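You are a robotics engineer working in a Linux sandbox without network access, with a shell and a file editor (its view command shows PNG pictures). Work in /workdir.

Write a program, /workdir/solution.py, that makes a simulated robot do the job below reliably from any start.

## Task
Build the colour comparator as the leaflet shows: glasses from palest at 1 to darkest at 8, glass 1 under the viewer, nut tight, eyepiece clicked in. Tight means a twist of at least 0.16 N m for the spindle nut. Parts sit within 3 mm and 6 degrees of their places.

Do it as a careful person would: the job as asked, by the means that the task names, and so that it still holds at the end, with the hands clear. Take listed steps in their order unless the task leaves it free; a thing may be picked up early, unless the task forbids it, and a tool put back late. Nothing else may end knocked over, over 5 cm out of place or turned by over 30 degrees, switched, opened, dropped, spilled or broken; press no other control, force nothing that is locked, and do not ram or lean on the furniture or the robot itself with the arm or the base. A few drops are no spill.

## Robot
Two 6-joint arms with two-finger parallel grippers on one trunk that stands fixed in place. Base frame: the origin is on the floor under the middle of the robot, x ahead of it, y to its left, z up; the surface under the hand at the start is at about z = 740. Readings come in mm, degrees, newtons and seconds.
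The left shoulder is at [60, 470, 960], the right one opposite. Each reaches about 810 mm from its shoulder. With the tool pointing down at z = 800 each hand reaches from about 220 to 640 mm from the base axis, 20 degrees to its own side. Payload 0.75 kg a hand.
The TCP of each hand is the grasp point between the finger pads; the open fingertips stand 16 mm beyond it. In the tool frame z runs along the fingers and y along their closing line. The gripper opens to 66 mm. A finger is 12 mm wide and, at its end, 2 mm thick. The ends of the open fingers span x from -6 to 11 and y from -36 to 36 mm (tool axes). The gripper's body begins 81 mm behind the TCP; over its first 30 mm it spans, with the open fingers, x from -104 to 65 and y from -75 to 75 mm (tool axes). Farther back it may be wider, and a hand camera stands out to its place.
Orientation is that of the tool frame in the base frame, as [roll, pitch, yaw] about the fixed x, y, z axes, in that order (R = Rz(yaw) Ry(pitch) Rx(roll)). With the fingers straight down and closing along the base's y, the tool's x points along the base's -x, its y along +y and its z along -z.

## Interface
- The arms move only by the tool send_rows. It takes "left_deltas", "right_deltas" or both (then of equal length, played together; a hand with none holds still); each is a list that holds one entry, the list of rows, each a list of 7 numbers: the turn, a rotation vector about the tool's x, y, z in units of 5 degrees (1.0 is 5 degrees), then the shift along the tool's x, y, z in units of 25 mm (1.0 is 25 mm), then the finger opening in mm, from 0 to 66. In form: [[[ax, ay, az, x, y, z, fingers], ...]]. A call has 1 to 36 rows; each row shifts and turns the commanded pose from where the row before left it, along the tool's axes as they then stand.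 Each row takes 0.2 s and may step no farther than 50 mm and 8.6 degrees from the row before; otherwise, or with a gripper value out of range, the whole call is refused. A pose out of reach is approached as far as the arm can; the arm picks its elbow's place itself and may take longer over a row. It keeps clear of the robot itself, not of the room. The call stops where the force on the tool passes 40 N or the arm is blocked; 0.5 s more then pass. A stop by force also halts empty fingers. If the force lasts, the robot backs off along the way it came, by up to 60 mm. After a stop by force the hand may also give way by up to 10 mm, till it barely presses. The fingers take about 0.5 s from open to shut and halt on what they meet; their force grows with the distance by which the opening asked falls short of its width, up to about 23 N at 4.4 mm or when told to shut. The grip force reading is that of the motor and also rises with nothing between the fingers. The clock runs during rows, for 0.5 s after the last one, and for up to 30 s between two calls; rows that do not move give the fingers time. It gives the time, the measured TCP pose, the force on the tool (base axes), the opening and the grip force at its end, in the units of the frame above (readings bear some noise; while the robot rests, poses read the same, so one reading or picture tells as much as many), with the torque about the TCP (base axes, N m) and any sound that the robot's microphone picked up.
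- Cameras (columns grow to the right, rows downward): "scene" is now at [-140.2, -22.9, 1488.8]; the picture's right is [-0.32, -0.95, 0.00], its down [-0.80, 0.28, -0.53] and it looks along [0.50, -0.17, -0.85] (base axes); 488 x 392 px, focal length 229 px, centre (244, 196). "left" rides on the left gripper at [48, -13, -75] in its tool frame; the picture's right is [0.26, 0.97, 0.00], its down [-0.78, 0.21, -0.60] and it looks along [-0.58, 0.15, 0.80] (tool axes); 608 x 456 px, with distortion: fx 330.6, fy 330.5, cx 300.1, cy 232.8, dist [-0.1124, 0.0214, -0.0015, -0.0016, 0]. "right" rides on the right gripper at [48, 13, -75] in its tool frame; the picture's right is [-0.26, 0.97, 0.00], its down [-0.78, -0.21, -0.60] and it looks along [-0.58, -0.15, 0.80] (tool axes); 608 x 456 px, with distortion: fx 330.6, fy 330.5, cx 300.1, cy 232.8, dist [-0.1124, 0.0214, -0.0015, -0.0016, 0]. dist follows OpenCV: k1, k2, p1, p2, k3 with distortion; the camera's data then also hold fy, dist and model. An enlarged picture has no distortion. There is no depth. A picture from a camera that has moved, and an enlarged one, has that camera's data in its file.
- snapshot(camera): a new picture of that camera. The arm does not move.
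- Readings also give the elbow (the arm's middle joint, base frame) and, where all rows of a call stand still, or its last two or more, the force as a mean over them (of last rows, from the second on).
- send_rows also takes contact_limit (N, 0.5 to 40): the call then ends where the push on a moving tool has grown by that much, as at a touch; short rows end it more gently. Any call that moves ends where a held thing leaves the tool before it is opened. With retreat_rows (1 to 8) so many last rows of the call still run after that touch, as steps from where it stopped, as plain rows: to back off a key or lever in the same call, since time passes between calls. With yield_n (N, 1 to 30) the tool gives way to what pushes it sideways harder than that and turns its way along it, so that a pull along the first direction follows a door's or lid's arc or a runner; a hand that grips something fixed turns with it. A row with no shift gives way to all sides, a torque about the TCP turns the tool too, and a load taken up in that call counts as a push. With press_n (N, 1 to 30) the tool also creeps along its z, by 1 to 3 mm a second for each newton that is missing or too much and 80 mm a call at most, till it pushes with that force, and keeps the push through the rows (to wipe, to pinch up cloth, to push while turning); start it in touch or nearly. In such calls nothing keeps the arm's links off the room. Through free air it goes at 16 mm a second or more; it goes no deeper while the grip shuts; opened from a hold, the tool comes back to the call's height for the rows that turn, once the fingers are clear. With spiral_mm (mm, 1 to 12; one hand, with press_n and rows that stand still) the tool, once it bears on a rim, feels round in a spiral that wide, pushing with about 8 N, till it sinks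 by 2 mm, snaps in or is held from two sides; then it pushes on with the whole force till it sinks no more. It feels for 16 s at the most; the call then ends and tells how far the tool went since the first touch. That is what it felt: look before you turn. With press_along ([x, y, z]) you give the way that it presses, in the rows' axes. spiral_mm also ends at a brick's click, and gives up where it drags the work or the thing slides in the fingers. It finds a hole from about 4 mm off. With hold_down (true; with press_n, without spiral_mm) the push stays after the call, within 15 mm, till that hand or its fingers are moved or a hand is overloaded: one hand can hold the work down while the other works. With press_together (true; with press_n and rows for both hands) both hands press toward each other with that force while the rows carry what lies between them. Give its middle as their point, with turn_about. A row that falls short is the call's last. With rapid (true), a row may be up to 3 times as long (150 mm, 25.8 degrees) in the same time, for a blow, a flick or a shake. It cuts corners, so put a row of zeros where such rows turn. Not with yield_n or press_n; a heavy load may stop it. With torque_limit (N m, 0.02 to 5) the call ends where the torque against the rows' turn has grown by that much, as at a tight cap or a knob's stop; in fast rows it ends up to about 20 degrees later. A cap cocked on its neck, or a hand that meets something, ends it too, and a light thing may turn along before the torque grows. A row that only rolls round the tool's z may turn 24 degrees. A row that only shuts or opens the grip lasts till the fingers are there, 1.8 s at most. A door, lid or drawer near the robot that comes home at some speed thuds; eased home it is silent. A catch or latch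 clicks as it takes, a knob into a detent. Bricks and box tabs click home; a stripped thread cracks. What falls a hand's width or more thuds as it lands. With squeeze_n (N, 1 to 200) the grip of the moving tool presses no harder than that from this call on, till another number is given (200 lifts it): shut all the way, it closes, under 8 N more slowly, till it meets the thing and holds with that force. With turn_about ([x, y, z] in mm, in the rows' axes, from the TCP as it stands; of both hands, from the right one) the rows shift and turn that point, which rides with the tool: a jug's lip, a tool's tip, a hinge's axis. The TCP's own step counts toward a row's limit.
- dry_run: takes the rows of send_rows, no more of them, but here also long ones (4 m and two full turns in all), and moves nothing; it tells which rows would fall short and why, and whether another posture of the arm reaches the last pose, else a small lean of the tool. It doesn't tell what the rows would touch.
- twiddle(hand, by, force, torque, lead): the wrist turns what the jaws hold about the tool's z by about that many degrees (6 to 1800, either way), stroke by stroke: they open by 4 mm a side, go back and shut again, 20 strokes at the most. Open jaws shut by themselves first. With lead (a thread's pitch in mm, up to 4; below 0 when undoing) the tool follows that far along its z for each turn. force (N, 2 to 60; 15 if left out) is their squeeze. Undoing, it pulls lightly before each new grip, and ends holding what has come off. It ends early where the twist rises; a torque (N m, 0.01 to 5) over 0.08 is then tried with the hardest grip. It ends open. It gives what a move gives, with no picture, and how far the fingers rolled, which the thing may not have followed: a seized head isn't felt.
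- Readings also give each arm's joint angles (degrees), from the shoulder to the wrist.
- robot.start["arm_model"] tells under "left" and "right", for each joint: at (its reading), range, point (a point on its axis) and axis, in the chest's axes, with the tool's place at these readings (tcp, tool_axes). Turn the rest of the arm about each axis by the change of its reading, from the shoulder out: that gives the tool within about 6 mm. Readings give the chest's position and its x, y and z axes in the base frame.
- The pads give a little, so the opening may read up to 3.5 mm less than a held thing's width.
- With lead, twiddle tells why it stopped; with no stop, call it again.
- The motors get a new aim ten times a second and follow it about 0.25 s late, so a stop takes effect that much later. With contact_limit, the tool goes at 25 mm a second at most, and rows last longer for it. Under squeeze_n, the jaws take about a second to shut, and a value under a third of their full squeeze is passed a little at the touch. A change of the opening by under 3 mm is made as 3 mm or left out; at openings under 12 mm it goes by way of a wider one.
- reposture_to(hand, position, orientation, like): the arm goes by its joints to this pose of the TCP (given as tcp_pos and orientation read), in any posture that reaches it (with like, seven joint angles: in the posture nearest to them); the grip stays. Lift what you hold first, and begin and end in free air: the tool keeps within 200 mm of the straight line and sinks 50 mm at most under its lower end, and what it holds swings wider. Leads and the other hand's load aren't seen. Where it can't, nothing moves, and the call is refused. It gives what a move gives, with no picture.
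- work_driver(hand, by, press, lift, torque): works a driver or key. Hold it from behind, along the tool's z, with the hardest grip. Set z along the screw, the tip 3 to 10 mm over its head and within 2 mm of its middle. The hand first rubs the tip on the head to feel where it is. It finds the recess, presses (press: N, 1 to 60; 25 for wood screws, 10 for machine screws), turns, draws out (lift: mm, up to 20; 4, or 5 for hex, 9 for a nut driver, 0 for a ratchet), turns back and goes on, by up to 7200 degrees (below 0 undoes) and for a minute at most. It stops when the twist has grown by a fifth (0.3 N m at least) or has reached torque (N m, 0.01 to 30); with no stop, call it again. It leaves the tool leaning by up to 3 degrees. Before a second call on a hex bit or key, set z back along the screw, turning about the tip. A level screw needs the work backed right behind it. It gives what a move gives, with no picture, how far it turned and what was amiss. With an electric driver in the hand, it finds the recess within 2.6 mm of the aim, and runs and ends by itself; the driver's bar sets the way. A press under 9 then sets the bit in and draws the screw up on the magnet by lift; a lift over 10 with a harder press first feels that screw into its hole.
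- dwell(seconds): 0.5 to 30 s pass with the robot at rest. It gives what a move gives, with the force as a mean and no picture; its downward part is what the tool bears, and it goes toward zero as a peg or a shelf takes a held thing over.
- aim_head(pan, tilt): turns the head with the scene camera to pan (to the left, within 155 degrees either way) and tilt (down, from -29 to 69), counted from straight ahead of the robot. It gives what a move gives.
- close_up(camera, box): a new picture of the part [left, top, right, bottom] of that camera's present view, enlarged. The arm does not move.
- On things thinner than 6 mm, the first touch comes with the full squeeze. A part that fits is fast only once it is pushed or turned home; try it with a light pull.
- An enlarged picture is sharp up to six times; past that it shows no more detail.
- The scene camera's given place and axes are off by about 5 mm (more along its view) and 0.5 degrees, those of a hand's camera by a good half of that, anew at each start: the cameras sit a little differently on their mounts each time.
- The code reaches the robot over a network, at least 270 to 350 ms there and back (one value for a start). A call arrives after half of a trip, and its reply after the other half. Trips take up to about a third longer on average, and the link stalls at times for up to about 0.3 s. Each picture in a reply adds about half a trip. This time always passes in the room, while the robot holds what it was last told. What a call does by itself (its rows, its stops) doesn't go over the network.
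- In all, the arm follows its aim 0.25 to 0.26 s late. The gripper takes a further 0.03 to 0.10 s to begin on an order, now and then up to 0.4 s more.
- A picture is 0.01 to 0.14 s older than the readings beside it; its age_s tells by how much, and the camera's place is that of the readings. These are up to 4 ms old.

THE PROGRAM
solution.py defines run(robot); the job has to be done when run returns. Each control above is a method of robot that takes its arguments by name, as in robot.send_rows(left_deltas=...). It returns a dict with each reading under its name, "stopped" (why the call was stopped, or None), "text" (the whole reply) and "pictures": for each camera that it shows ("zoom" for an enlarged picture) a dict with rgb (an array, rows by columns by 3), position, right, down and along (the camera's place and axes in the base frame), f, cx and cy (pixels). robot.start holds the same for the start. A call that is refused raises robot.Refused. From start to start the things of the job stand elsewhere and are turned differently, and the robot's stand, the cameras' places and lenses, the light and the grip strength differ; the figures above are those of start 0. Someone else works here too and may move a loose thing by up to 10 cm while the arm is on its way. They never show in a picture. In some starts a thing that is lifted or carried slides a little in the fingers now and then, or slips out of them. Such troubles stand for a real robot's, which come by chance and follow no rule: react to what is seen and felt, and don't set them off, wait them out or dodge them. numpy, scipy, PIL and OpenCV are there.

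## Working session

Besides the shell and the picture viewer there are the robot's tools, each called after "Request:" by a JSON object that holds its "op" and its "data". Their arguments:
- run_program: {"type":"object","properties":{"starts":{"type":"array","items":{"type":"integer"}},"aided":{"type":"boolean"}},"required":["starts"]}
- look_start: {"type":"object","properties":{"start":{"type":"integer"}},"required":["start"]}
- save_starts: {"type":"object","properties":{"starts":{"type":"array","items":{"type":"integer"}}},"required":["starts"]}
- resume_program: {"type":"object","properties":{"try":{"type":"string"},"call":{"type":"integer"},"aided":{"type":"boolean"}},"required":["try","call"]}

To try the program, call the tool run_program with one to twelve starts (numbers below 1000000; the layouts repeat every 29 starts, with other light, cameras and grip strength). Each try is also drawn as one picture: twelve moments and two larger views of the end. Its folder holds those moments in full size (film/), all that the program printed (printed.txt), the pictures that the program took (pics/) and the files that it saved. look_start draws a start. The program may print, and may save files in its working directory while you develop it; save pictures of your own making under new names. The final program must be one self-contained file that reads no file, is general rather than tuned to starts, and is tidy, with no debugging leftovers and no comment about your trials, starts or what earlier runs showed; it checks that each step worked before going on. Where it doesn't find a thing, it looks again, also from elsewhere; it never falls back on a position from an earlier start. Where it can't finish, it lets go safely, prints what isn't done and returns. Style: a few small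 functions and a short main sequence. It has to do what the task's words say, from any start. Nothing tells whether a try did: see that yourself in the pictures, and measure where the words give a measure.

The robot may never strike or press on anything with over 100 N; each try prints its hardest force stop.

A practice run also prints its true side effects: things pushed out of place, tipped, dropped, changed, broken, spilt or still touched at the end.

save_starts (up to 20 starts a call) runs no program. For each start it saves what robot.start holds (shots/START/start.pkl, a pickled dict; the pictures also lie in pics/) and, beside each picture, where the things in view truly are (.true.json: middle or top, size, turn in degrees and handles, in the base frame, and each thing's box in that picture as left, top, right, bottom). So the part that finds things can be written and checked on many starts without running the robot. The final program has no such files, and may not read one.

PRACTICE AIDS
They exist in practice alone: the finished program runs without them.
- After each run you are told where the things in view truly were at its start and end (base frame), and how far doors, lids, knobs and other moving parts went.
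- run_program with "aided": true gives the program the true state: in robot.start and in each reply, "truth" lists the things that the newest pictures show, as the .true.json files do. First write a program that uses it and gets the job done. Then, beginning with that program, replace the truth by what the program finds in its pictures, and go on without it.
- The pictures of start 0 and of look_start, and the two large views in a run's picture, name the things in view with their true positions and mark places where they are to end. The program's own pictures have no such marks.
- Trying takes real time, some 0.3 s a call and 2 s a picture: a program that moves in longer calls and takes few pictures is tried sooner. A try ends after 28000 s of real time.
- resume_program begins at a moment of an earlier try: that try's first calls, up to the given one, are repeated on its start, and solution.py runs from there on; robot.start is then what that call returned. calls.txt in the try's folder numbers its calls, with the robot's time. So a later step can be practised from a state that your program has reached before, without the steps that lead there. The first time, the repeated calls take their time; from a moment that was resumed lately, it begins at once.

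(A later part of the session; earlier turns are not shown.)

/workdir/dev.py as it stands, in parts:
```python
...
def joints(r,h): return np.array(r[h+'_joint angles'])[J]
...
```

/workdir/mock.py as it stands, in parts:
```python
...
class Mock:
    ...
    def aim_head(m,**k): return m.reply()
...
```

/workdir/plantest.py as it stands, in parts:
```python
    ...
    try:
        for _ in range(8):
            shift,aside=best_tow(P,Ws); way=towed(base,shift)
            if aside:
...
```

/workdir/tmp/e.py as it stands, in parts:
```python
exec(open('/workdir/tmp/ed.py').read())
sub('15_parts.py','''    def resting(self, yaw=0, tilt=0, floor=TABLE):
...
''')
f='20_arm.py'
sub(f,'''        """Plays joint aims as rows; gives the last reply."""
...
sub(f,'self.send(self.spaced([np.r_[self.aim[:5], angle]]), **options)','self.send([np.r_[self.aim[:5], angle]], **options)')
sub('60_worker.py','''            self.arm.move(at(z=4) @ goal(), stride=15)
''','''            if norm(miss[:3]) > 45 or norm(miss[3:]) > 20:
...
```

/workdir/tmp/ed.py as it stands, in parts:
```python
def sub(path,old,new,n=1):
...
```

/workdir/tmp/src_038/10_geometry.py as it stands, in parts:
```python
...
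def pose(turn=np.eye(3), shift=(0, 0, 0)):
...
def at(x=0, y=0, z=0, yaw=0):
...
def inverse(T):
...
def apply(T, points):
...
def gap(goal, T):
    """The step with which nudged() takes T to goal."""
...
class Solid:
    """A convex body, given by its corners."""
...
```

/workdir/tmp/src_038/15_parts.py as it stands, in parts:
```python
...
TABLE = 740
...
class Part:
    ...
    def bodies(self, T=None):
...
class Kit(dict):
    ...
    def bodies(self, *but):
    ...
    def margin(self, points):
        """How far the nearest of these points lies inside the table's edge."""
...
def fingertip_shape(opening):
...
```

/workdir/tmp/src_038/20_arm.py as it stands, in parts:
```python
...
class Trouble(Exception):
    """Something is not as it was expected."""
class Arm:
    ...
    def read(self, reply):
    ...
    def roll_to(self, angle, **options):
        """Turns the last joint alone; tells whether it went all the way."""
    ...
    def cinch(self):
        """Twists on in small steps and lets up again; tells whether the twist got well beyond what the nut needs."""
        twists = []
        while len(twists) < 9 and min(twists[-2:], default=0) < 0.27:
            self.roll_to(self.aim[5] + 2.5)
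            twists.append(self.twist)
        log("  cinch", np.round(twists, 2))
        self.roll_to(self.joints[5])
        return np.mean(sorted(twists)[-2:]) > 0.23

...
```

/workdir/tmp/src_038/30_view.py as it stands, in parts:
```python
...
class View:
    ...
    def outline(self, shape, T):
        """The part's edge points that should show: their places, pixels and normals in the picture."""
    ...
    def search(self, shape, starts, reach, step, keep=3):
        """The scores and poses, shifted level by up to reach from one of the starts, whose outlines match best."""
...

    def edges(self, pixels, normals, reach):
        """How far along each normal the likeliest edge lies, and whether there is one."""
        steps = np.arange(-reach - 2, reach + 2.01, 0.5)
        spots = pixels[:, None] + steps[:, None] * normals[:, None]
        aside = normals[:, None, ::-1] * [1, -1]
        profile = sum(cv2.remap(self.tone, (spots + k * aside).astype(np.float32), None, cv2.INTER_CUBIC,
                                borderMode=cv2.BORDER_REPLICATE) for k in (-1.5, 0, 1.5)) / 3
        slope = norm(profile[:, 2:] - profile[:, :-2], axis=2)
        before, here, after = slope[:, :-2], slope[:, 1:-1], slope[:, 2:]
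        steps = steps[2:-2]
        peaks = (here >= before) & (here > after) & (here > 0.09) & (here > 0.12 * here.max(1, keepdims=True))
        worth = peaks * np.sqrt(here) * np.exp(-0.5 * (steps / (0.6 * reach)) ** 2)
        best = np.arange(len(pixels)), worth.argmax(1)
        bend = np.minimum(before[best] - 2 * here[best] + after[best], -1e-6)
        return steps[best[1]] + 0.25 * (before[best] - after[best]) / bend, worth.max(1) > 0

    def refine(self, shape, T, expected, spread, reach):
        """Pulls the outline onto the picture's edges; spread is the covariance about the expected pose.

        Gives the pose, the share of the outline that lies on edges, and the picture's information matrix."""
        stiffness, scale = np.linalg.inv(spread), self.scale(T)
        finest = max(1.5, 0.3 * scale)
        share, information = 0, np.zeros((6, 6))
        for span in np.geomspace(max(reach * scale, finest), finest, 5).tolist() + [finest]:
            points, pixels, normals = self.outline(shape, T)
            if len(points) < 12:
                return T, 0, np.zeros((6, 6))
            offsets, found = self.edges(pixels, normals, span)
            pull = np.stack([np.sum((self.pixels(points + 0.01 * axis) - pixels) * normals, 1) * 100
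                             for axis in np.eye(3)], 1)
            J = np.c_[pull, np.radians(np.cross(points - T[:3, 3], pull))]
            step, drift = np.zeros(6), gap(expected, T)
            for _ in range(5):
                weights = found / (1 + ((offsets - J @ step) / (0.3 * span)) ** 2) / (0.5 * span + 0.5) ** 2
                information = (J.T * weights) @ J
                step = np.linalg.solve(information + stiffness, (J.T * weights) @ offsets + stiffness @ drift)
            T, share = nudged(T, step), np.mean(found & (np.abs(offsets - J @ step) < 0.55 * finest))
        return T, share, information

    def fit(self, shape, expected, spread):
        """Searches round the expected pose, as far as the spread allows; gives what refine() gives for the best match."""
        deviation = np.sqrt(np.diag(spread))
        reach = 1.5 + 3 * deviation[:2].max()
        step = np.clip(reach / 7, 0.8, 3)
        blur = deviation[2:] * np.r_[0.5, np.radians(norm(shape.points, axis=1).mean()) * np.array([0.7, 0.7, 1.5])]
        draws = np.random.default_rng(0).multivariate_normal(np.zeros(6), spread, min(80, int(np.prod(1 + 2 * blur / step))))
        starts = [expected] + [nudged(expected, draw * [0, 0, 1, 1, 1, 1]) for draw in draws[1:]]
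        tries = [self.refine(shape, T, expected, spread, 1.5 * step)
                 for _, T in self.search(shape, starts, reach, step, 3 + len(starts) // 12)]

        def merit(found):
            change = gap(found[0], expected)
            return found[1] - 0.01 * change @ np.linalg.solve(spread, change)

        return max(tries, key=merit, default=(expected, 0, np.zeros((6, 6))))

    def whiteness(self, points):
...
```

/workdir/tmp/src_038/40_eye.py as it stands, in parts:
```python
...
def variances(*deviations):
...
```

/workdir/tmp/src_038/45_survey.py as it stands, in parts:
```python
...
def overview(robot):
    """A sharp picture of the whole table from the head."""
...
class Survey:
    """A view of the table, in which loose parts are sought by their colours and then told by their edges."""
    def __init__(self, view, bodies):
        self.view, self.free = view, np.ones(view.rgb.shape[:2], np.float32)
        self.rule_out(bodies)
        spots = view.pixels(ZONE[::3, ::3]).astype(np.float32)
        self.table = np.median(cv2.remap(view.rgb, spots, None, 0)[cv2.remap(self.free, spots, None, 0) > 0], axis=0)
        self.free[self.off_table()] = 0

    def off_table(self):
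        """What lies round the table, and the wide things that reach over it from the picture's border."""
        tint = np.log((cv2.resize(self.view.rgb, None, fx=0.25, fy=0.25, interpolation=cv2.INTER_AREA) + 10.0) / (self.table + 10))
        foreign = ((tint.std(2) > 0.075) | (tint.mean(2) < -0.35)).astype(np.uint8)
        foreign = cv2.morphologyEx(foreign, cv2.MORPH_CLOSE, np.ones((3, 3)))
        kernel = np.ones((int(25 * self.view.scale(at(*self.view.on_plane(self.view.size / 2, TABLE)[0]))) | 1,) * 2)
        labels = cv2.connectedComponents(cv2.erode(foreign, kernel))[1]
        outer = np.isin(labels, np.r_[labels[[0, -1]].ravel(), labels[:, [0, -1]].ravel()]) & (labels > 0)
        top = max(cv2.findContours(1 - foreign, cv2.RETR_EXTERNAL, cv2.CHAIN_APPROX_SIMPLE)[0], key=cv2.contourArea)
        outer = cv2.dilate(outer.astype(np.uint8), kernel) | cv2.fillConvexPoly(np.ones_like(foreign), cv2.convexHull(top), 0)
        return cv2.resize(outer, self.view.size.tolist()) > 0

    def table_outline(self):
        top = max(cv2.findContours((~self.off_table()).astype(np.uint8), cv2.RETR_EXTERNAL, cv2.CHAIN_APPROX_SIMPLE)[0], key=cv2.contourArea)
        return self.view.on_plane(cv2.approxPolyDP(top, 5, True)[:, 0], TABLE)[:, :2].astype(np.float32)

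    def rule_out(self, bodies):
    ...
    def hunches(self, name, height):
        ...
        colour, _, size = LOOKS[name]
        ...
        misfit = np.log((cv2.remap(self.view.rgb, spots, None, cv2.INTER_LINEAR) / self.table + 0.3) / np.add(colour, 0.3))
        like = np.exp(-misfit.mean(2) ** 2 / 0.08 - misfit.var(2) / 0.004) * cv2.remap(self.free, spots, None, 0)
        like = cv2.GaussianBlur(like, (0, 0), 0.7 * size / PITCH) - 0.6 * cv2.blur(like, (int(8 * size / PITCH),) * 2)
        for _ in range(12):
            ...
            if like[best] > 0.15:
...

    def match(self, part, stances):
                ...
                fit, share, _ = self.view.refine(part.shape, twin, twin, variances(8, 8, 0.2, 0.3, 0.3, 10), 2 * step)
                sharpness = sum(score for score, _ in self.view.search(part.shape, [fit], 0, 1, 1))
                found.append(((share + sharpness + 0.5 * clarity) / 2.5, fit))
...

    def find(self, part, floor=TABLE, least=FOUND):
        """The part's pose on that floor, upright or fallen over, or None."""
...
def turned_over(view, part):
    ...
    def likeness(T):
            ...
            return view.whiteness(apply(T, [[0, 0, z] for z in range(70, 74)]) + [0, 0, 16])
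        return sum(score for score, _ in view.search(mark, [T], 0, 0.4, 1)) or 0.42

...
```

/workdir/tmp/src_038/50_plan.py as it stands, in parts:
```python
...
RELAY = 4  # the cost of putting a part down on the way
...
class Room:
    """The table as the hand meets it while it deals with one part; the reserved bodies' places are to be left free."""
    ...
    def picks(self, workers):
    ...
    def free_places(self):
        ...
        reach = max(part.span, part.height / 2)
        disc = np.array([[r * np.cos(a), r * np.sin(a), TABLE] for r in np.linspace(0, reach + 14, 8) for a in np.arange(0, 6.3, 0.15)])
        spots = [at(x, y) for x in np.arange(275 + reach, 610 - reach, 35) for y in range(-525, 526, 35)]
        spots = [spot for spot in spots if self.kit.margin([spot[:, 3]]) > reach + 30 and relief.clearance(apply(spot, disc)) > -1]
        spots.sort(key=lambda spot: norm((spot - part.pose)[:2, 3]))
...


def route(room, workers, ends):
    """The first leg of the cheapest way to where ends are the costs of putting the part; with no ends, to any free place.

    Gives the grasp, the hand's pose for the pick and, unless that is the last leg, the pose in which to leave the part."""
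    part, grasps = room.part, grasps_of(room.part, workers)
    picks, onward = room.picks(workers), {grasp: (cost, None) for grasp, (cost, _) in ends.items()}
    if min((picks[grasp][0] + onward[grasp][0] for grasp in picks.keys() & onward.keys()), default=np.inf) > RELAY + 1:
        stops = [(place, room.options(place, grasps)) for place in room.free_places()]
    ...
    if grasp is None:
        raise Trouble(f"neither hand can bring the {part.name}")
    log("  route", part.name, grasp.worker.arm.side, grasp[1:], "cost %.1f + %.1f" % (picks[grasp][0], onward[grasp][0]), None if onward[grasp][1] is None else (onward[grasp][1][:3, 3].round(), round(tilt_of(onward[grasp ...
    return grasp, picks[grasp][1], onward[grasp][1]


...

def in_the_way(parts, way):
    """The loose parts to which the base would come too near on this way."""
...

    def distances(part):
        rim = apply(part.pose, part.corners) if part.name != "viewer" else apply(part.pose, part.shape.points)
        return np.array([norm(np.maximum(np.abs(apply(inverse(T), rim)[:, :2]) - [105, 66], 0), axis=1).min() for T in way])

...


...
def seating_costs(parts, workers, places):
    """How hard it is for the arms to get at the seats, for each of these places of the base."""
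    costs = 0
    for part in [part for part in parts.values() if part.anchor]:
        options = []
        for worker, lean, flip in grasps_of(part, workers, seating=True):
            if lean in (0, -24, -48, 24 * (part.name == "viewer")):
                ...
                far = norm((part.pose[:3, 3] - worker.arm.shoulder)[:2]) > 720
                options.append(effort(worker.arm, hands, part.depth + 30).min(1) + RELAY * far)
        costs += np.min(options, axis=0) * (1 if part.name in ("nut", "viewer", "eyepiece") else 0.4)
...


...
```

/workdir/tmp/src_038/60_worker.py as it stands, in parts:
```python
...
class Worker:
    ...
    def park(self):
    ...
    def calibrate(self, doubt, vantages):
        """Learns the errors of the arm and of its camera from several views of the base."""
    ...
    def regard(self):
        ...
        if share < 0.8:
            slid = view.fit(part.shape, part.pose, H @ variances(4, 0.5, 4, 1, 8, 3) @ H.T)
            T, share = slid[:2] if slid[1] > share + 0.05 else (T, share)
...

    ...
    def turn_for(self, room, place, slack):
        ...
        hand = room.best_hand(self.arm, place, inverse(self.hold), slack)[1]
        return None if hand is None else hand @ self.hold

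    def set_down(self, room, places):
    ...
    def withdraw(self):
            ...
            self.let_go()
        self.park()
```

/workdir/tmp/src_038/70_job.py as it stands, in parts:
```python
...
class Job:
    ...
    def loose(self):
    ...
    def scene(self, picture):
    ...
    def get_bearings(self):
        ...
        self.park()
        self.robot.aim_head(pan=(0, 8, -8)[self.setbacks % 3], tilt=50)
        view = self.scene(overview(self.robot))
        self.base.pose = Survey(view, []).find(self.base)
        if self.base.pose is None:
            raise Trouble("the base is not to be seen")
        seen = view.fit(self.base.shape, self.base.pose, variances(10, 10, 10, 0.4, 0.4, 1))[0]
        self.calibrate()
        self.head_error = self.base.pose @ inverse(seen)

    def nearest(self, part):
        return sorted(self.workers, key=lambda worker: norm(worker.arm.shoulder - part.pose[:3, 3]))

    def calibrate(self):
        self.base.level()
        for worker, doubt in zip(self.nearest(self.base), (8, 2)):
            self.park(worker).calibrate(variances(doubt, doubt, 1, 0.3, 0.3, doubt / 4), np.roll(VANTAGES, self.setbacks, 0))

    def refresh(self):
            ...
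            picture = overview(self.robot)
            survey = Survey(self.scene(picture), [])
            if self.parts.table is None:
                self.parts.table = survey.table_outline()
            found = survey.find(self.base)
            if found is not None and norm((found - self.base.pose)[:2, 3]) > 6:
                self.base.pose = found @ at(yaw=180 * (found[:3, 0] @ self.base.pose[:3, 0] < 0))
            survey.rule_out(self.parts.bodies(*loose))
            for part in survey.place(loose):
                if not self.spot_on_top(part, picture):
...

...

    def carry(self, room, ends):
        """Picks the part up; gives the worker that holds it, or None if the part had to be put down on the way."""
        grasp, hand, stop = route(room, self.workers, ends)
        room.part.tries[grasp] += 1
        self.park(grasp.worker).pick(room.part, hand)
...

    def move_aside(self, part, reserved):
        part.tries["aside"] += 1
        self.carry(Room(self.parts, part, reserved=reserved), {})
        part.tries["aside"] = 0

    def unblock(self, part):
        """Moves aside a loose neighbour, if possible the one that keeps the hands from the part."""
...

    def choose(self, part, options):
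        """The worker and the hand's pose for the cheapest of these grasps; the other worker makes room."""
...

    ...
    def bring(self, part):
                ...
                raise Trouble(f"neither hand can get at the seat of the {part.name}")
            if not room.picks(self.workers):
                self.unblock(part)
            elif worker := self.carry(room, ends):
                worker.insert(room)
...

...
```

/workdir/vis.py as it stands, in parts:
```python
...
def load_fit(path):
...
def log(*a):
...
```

```bash
cd /workdir && cat > tmp/a.py <<'EOF'
exec(open('/workdir/tmp/ed.py').read())
# 4: direction-aware score
sub('30_view.py','''    def edges(self, pixels''','''    def sharpness(self, shape, T, step):
        """How well the picture's edges, taken to about that many millimetres, run along the outline."""
        return sum(score for score, _ in self.search(shape, [T], 0, step, 1))

    def edges(self, pixels''')
sub('30_view.py','''        return max(tries, key=merit, default=(expected, 0, np.zeros((6, 6))))
''','''        T, share, information = max(tries, key=merit, default=(expected, 0, np.zeros((6, 6))))
        return T, min(share, 1.4 * self.sharpness(shape, T, 0.8)), information
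''')
sub('45_survey.py','sum(score for score, _ in self.view.search(part.shape, [fit], 0, 1, 1))','self.view.sharpness(part.shape, fit, 1)')
sub('45_survey.py','sum(score for score, _ in view.search(mark, [T], 0, 0.4, 1)) or 0.42','view.sharpness(mark, T, 0.4) or 0.42')
# 1: mask
sub('45_survey.py','''        self.free[self.off_table()] = 0
''','''        self.outside = self.off_table()
''')
sub('45_survey.py','''        """What lies round the table, and the wide things that reach over it from the picture's border."""
        tint = np.log((cv2.resize(self.view.rgb, None, fx=0.25, fy=0.25, interpolation=cv2.INTER_AREA) + 10.0) / (self.table + 10))
''','''        """What lies round the table, and the unknown wide things that reach over it from the picture's border."""
        rgb = np.where(self.free[..., None] > 0, self.view.rgb, self.table.astype(np.uint8))
        tint = np.log((cv2.resize(rgb, None, fx=0.25, fy=0.25, interpolation=cv2.INTER_AREA) + 10.0) / (self.table + 10))
''')
sub('45_survey.py','(~self.off_table()).astype','(~self.outside).astype')
sub('45_survey.py','''        like = np.exp(-misfit.mean(2) ** 2 / 0.08 - misfit.var(2) / 0.004) * cv2.remap(self.free, spots, None, 0)
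''','''        free = self.free if size >= 20 else self.free * ~self.outside
        like = np.exp(-misfit.mean(2) ** 2 / 0.08 - misfit.var(2) / 0.004) * cv2.remap(free, spots, None, 0)
''')
sub('70_job.py','''            survey = Survey(self.scene(picture), [])
            if self.parts.table is None:
                self.parts.table = survey.table_outline()
            found = survey.find(self.base)
''','''            found = Survey(self.scene(picture), []).find(self.base)
''')
sub('70_job.py','''            survey.rule_out(self.parts.bodies(*loose))
''','''            survey = Survey(self.scene(picture), self.parts.bodies(*loose))
            if self.parts.table is None:
                self.parts.table = survey.table_outline()
''')
# 2: the base may be moved during the calibration
sub('70_job.py','''        self.park()
        self.robot.aim_head(pan=(0, 8, -8)[self.setbacks % 3], tilt=50)
        view = self.scene(overview(self.robot))
        self.base.pose = Survey(view, []).find(self.base)
        if self.base.pose is None:
            raise Trouble("the base is not to be seen")
        seen = view.fit(self.base.shape, self.base.pose, variances(10, 10, 10, 0.4, 0.4, 1))[0]
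        self.calibrate()
        self.head_error = self.base.pose @ inverse(seen)
''','''        self.robot.aim_head(pan=(0, 8, -8)[self.setbacks % 3], tilt=50)
        self.base.pose = before = self.sight_base()
        self.calibrate()
        after = self.sight_base()
        if norm(gap(after, before)[[0, 1, 5]]) > 3:
            raise Trouble("the base has been moved")
        self.head_error = self.base.pose @ inverse(after)

    def sight_base(self):
        self.park()
        view = self.scene(overview(self.robot))
        found = Survey(view, []).find(self.base)
        if found is None:
            raise Trouble("the base is not to be seen")
        return view.fit(self.base.shape, found, variances(10, 10, 10, 0.4, 0.4, 1))[0]
''')
# 5
sub('60_worker.py','H @ variances(4, 0.5, 4, 1, 8, 3) @ H.T)','H @ variances(4, 0.5, 4, 1, 8, 3) @ H.T + variances([0] * 5, part.play - 3))')
# 6
sub('20_arm.py','''        twists = []
        while len(twists) < 9 and min(twists[-2:], default=0) < 0.27:''','''        twists = [0]
        while len(twists) < 10 and min(twists[-2:]) < 0.27:''')
sub('20_arm.py','''        self.roll_to(self.joints[5])
''','''        self.roll_to(self.aim[5] - 4 * self.twist)
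''')
# 3: relays
sub('50_plan.py','''        disc = np.array([[r * np.cos(a), r * np.sin(a), TABLE] for r in np.linspace(0, reach + 14, 8) for a in np.arange(0, 6.3, 0.15)])
''','''        radii = np.linspace(0, 17 + 0.8 * reach, 8)
        disc = np.array([[r * np.cos(a), r * np.sin(a), TABLE] for r in radii for a in np.arange(0, 6.3, 0.15)])
''')
sub('50_plan.py','> reach + 30 and relief','> 40 + reach / 2 and relief')
sub('50_plan.py','''    Gives the grasp, the hand's pose for the pick and, unless that is the last leg, the pose in which to leave the part."""''','''    Gives the grasp, the hand's pose for the pick and, unless that is the last leg, where to leave the part; or None."""''')
sub('50_plan.py','''    if min((picks[grasp][0] + onward''','''    if picks and min((picks[grasp][0] + onward''')
sub('50_plan.py','''        raise Trouble(f"neither hand can bring the {part.name}")
''','''        return None
''')
sub('50_plan.py','''def in_the_way(parts, way):''','''def beside(base, points):
    """How far the points lie from the base's block when it has that pose."""
    return norm(np.maximum(np.abs(apply(inverse(base), points)[:, :2]) - [105, 66], 0), axis=1)


def in_the_way(parts, way):''')
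sub('50_plan.py','np.array([norm(np.maximum(np.abs(apply(inverse(T), rim)[:, :2]) - [105, 66], 0), axis=1).min() for T in way])','np.array([beside(T, rim).min() for T in way])')
sub('50_plan.py','''    """How hard it is for the arms to get at the seats, for each of these places of the base."""
    costs = 0
    for part in [part for part in parts.values() if part.anchor]:
        options = []
''','''    """How hard it is for the arms to bring the parts to their seats, for each of these places of the base."""
    middle = np.array([spot for spot in itertools.product(range(330, 531, 20), range(-160, 161, 20), [TABLE])
                       if all(norm((spot - worker.arm.shoulder)[:2]) < 700 for worker in workers) and parts.margin(np.array([spot])) > 68])
    costs, order, rooms = 0, list(parts.values())[1:], np.array([beside(place, middle) for place in places])
    for k, part in enumerate(order):
        crowd = sum(norm((other.pose[:3, 3] - middle)[:, :2], axis=1) < part.span + other.span + 20 for other in order[k + 1:])
        handover, options = RELAY + np.min(8 * crowd + 100 * (rooms < part.span + 35), axis=1), []
''')
sub('50_plan.py','.min(1) + RELAY * far)','.min(1) + handover * far)')
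sub('70_job.py','''    def carry(self, room, ends):
        """Picks the part up; gives the worker that holds it, or None if the part had to be put down on the way."""
        grasp, hand, stop = route(room, self.workers, ends)
''','''    def carry(self, room, grasp, hand, stop):
        """Picks the part up; gives the worker that holds it, or None if the part had to be put down on the way."""
''')
sub('70_job.py','''        self.carry(Room(self.parts, part, reserved=reserved), {})
''','''        room = Room(self.parts, part, reserved=reserved)
        if not (leg := route(room, self.workers, {})):
            raise Trouble(f"the {part.name} cannot be moved aside")
        self.carry(room, *leg)
''')
s=open('/workdir/src/70_job.py').read()
i=s.index('    def unblock'); j=s.index('    def choose')
s=s[:i]+'''    def unblock(self, part, ends):
        """Moves aside a loose thing that keeps the hands from the part, or that lies where it has to pass between them."""
        leg = route(Room(self.parts, part, self.parts.bodies(*self.loose())), self.workers, ends)
        passing = leg and leg[2] is not None and Room(self.parts, part).picks(self.workers)
        spot = part.middle(leg[2] if passing else part.pose)

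        def hindrance(other):
            freed = 0 if passing else len(Room(self.parts, part, self.parts.bodies(part, other)).picks(self.workers))
            return freed - 9 * other.tries["aside"] + (other.span - norm((other.pose[:3, 3] - spot)[:2])) / 50

        near = [other for other in self.loose() if other is not part and norm(other.pose[:3, 3] - spot) < 200]
        if not leg or not near:
            raise Trouble(f"neither hand can bring the {part.name}")
        self.move_aside(max(near, key=hindrance), [(Solid(list(itertools.product((-150, 150), (-150, 150), (0, 50)))), at(*spot))])

'''+s[j:]
open('/workdir/src/70_job.py','w').write(s)
sub('70_job.py','''        for _ in range(5):
            room = Room(self.parts, part)''','''        for _ in range(8):
            room = Room(self.parts, part)''')
sub('70_job.py','''            if not room.picks(self.workers):
                self.unblock(part)
            elif worker := self.carry(room, ends):''','''            if not (leg := route(room, self.workers, ends)):
                self.unblock(part, ends)
            elif worker := self.carry(room, *leg):''')
EOF
python - < tmp/a.py; cat mock.py; cat > tmp/b.py <<'EOF'
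from vis import *
import glob
sh=fingertip_shape(66); out=[]
for path in sorted(glob.glob('runs/03[58]_start*/fit00[1-9].pkl')):
    d=load_fit(path)
    if not d['name']: out.append((round(d['share'],2),round(d['view'].sharpness(sh,d['T'],0.8),2)))
print(sorted(out,key=lambda r:r[1])[:12])
EOF
python - < tmp/b.py
```

```text
"""offline smoke test: ideal arms, fits that always agree; usage: mock.py start [chance of a random stop per call]"""
import sys; sys.path.insert(0,'/workdir')
from dev2 import *
import vis,inspect
s=int(sys.argv[1]); chance=float(sys.argv[2]) if sys.argv[2:] else 0; rng=np.random.default_rng(s)
start=pickle.load(open(f'/workdir/shots/{s}/start.pkl','rb')); T0=make_parts(); truth_parts(s,T0)
mos,tru=pickle.load(open(f'/workdir/tmp/mos{min(s,11)}.pkl','rb'))[:2]
if s<12:
    for n,t in tru.items(): T0[n].pose=true_pose(t,T0[n])
class Mock:
    class Refused(Exception): pass
    def __init__(m):
        m.start=start; m.T={h:readpose(start,h) for h in('left','right')}; m.w=dict(left=66,right=66); m.clock=0; m.strokes=0; m.n=0
    def reply(m,**k):
        r=dict(stopped=None,text='',clock=m.clock); m.clock+=1; m.n+=1
        for h,T in m.T.items():
            r[h+'_tcp_pos']=T[:3,3].tolist(); r[h+'_orientation']=Rotation.from_matrix(T[:3,:3]).as_euler('xyz',degrees=True).tolist()
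            r[h+'_width']=m.w[h]; r[h+'_contact_force']=[0,0,0]; r[h+'_moment']=[0,0,0.3*(m.strokes>8)]
        r.update(k); return r
    def send_rows(m,**k):
        h='left' if 'left_deltas' in k else 'right'; rows=k[h+'_deltas'][0]; json.dumps(k); assert 1<=len(rows)<=36
        for r in rows:
            assert norm(r[:3])*5<=8.6 and norm(r[3:6])*25<=50 and 0<=r[6]<=66,r
            m.T[h]=m.T[h]@pose(turn_by(np.array(r[:3])*5),np.array(r[3:6])*25); m.clock+=.2
        frames={f.function:f.frame.f_locals for f in inspect.stack(0)}
        if 'start_thread' in frames and 'move' in frames: m.T[h]=at(z=-10)@m.T[h]
        if r[6]>0: m.w[h]=r[6]
        elif 'close_on' in frames: m.w[h]=2*frames['close_on']['part'].radius-1
        elif 'tighten' in frames: m.w[h]=27
        m.strokes+='torque_limit' in k
        if rng.random()<chance: return m.reply(stopped='a random stop')
        return m.reply(**({'heard':'snap'} if 'click' in frames and 'bear' in frames else {}))
    def aim_head(m,**k): return m.reply()
    def snapshot(m,camera): return m.reply(pictures={camera:start['pictures'][camera]})
    def close_up(m,camera,box):
        json.dumps(box); p=dict(start['pictures'][camera])
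        if camera!='scene':
            C=m.T[camera]@inverse(readpose(start,camera))@camera_pose(p); p.update(position=C[:3,3],right=C[:3,0],down=C[:3,1],along=C[:3,2])
        return m.reply(pictures={'zoom':p})
vis.SAG=vis.SAG*0; vis.FRICTION=vis.FRICTION*0; vis.STIFFNESS=vis.STIFFNESS*np.inf
View.fit=lambda v,shape,T,spread:(T,1.0,np.eye(6))
vis.overview=lambda robot: mos
vis.turned_over=lambda v,p: False
Survey.find=lambda v,part,*a: (part.level() or part.pose) if part.pose is not None else T0[part.name].pose
cups=[3]; vis.tabbed_cup=lambda v,w: cups.pop() if cups else 0
lines=[]; vis.log=lambda *a: lines.append(' '.join(map(str,a)))
m=Mock(); vis.run(m); print(s,'calls',m.n,'clock %.0f'%m.clock,'cpu %.0f'%time.process_time()); open(f"/workdir/tmp/mock{s}.txt","w").write('\n'.join(lines))
[(np.float64(1.0), np.float64(0.75)), (np.float64(0.97), np.float64(0.77)), (np.float64(0.98), np.float64(0.81)), (np.float64(0.98), np.float64(0.82)), (np.float64(1.0), np.float64(0.84)), (np.float64(0.85), np.float64(0.84)), (np.float64(1.0), np.float64(0.85)), (np.float64(1.0), np.float64(0.86)), (np.float64(1.0), np.float64(0.87)), (np.float64(0.98), np.float64(0.87)), (np.float64(1.0), np.float64(0.87)), (np.float64(0.97), np.float64(0.88))]
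```

```bash
cd /workdir && ls && wc -l src/*
```

```text
__pycache__
an_c.py
an_j.py
an_j2.py
an_j3.py
an_k.py
an_l.py
an_s.py
build.py
calls.py
calls2.py
dev.py
dev2.py
devmount.py
dims.py
g_base.py
g_finger.py
g_parts.py
geo.py
mock.py
montage.py
out.txt
pics
plantest.py
res.py
runs
shots
show.sh
simarm.py
solution.py
src
start0
sv.py
svtest.py
tmp
vis.py
   12 src/00_head.py
  149 src/10_geometry.py
  149 src/15_parts.py
  175 src/20_arm.py
  147 src/30_view.py
   87 src/40_eye.py
  159 src/45_survey.py
  218 src/50_plan.py
  276 src/60_worker.py
  307 src/70_job.py
 1679 total
```

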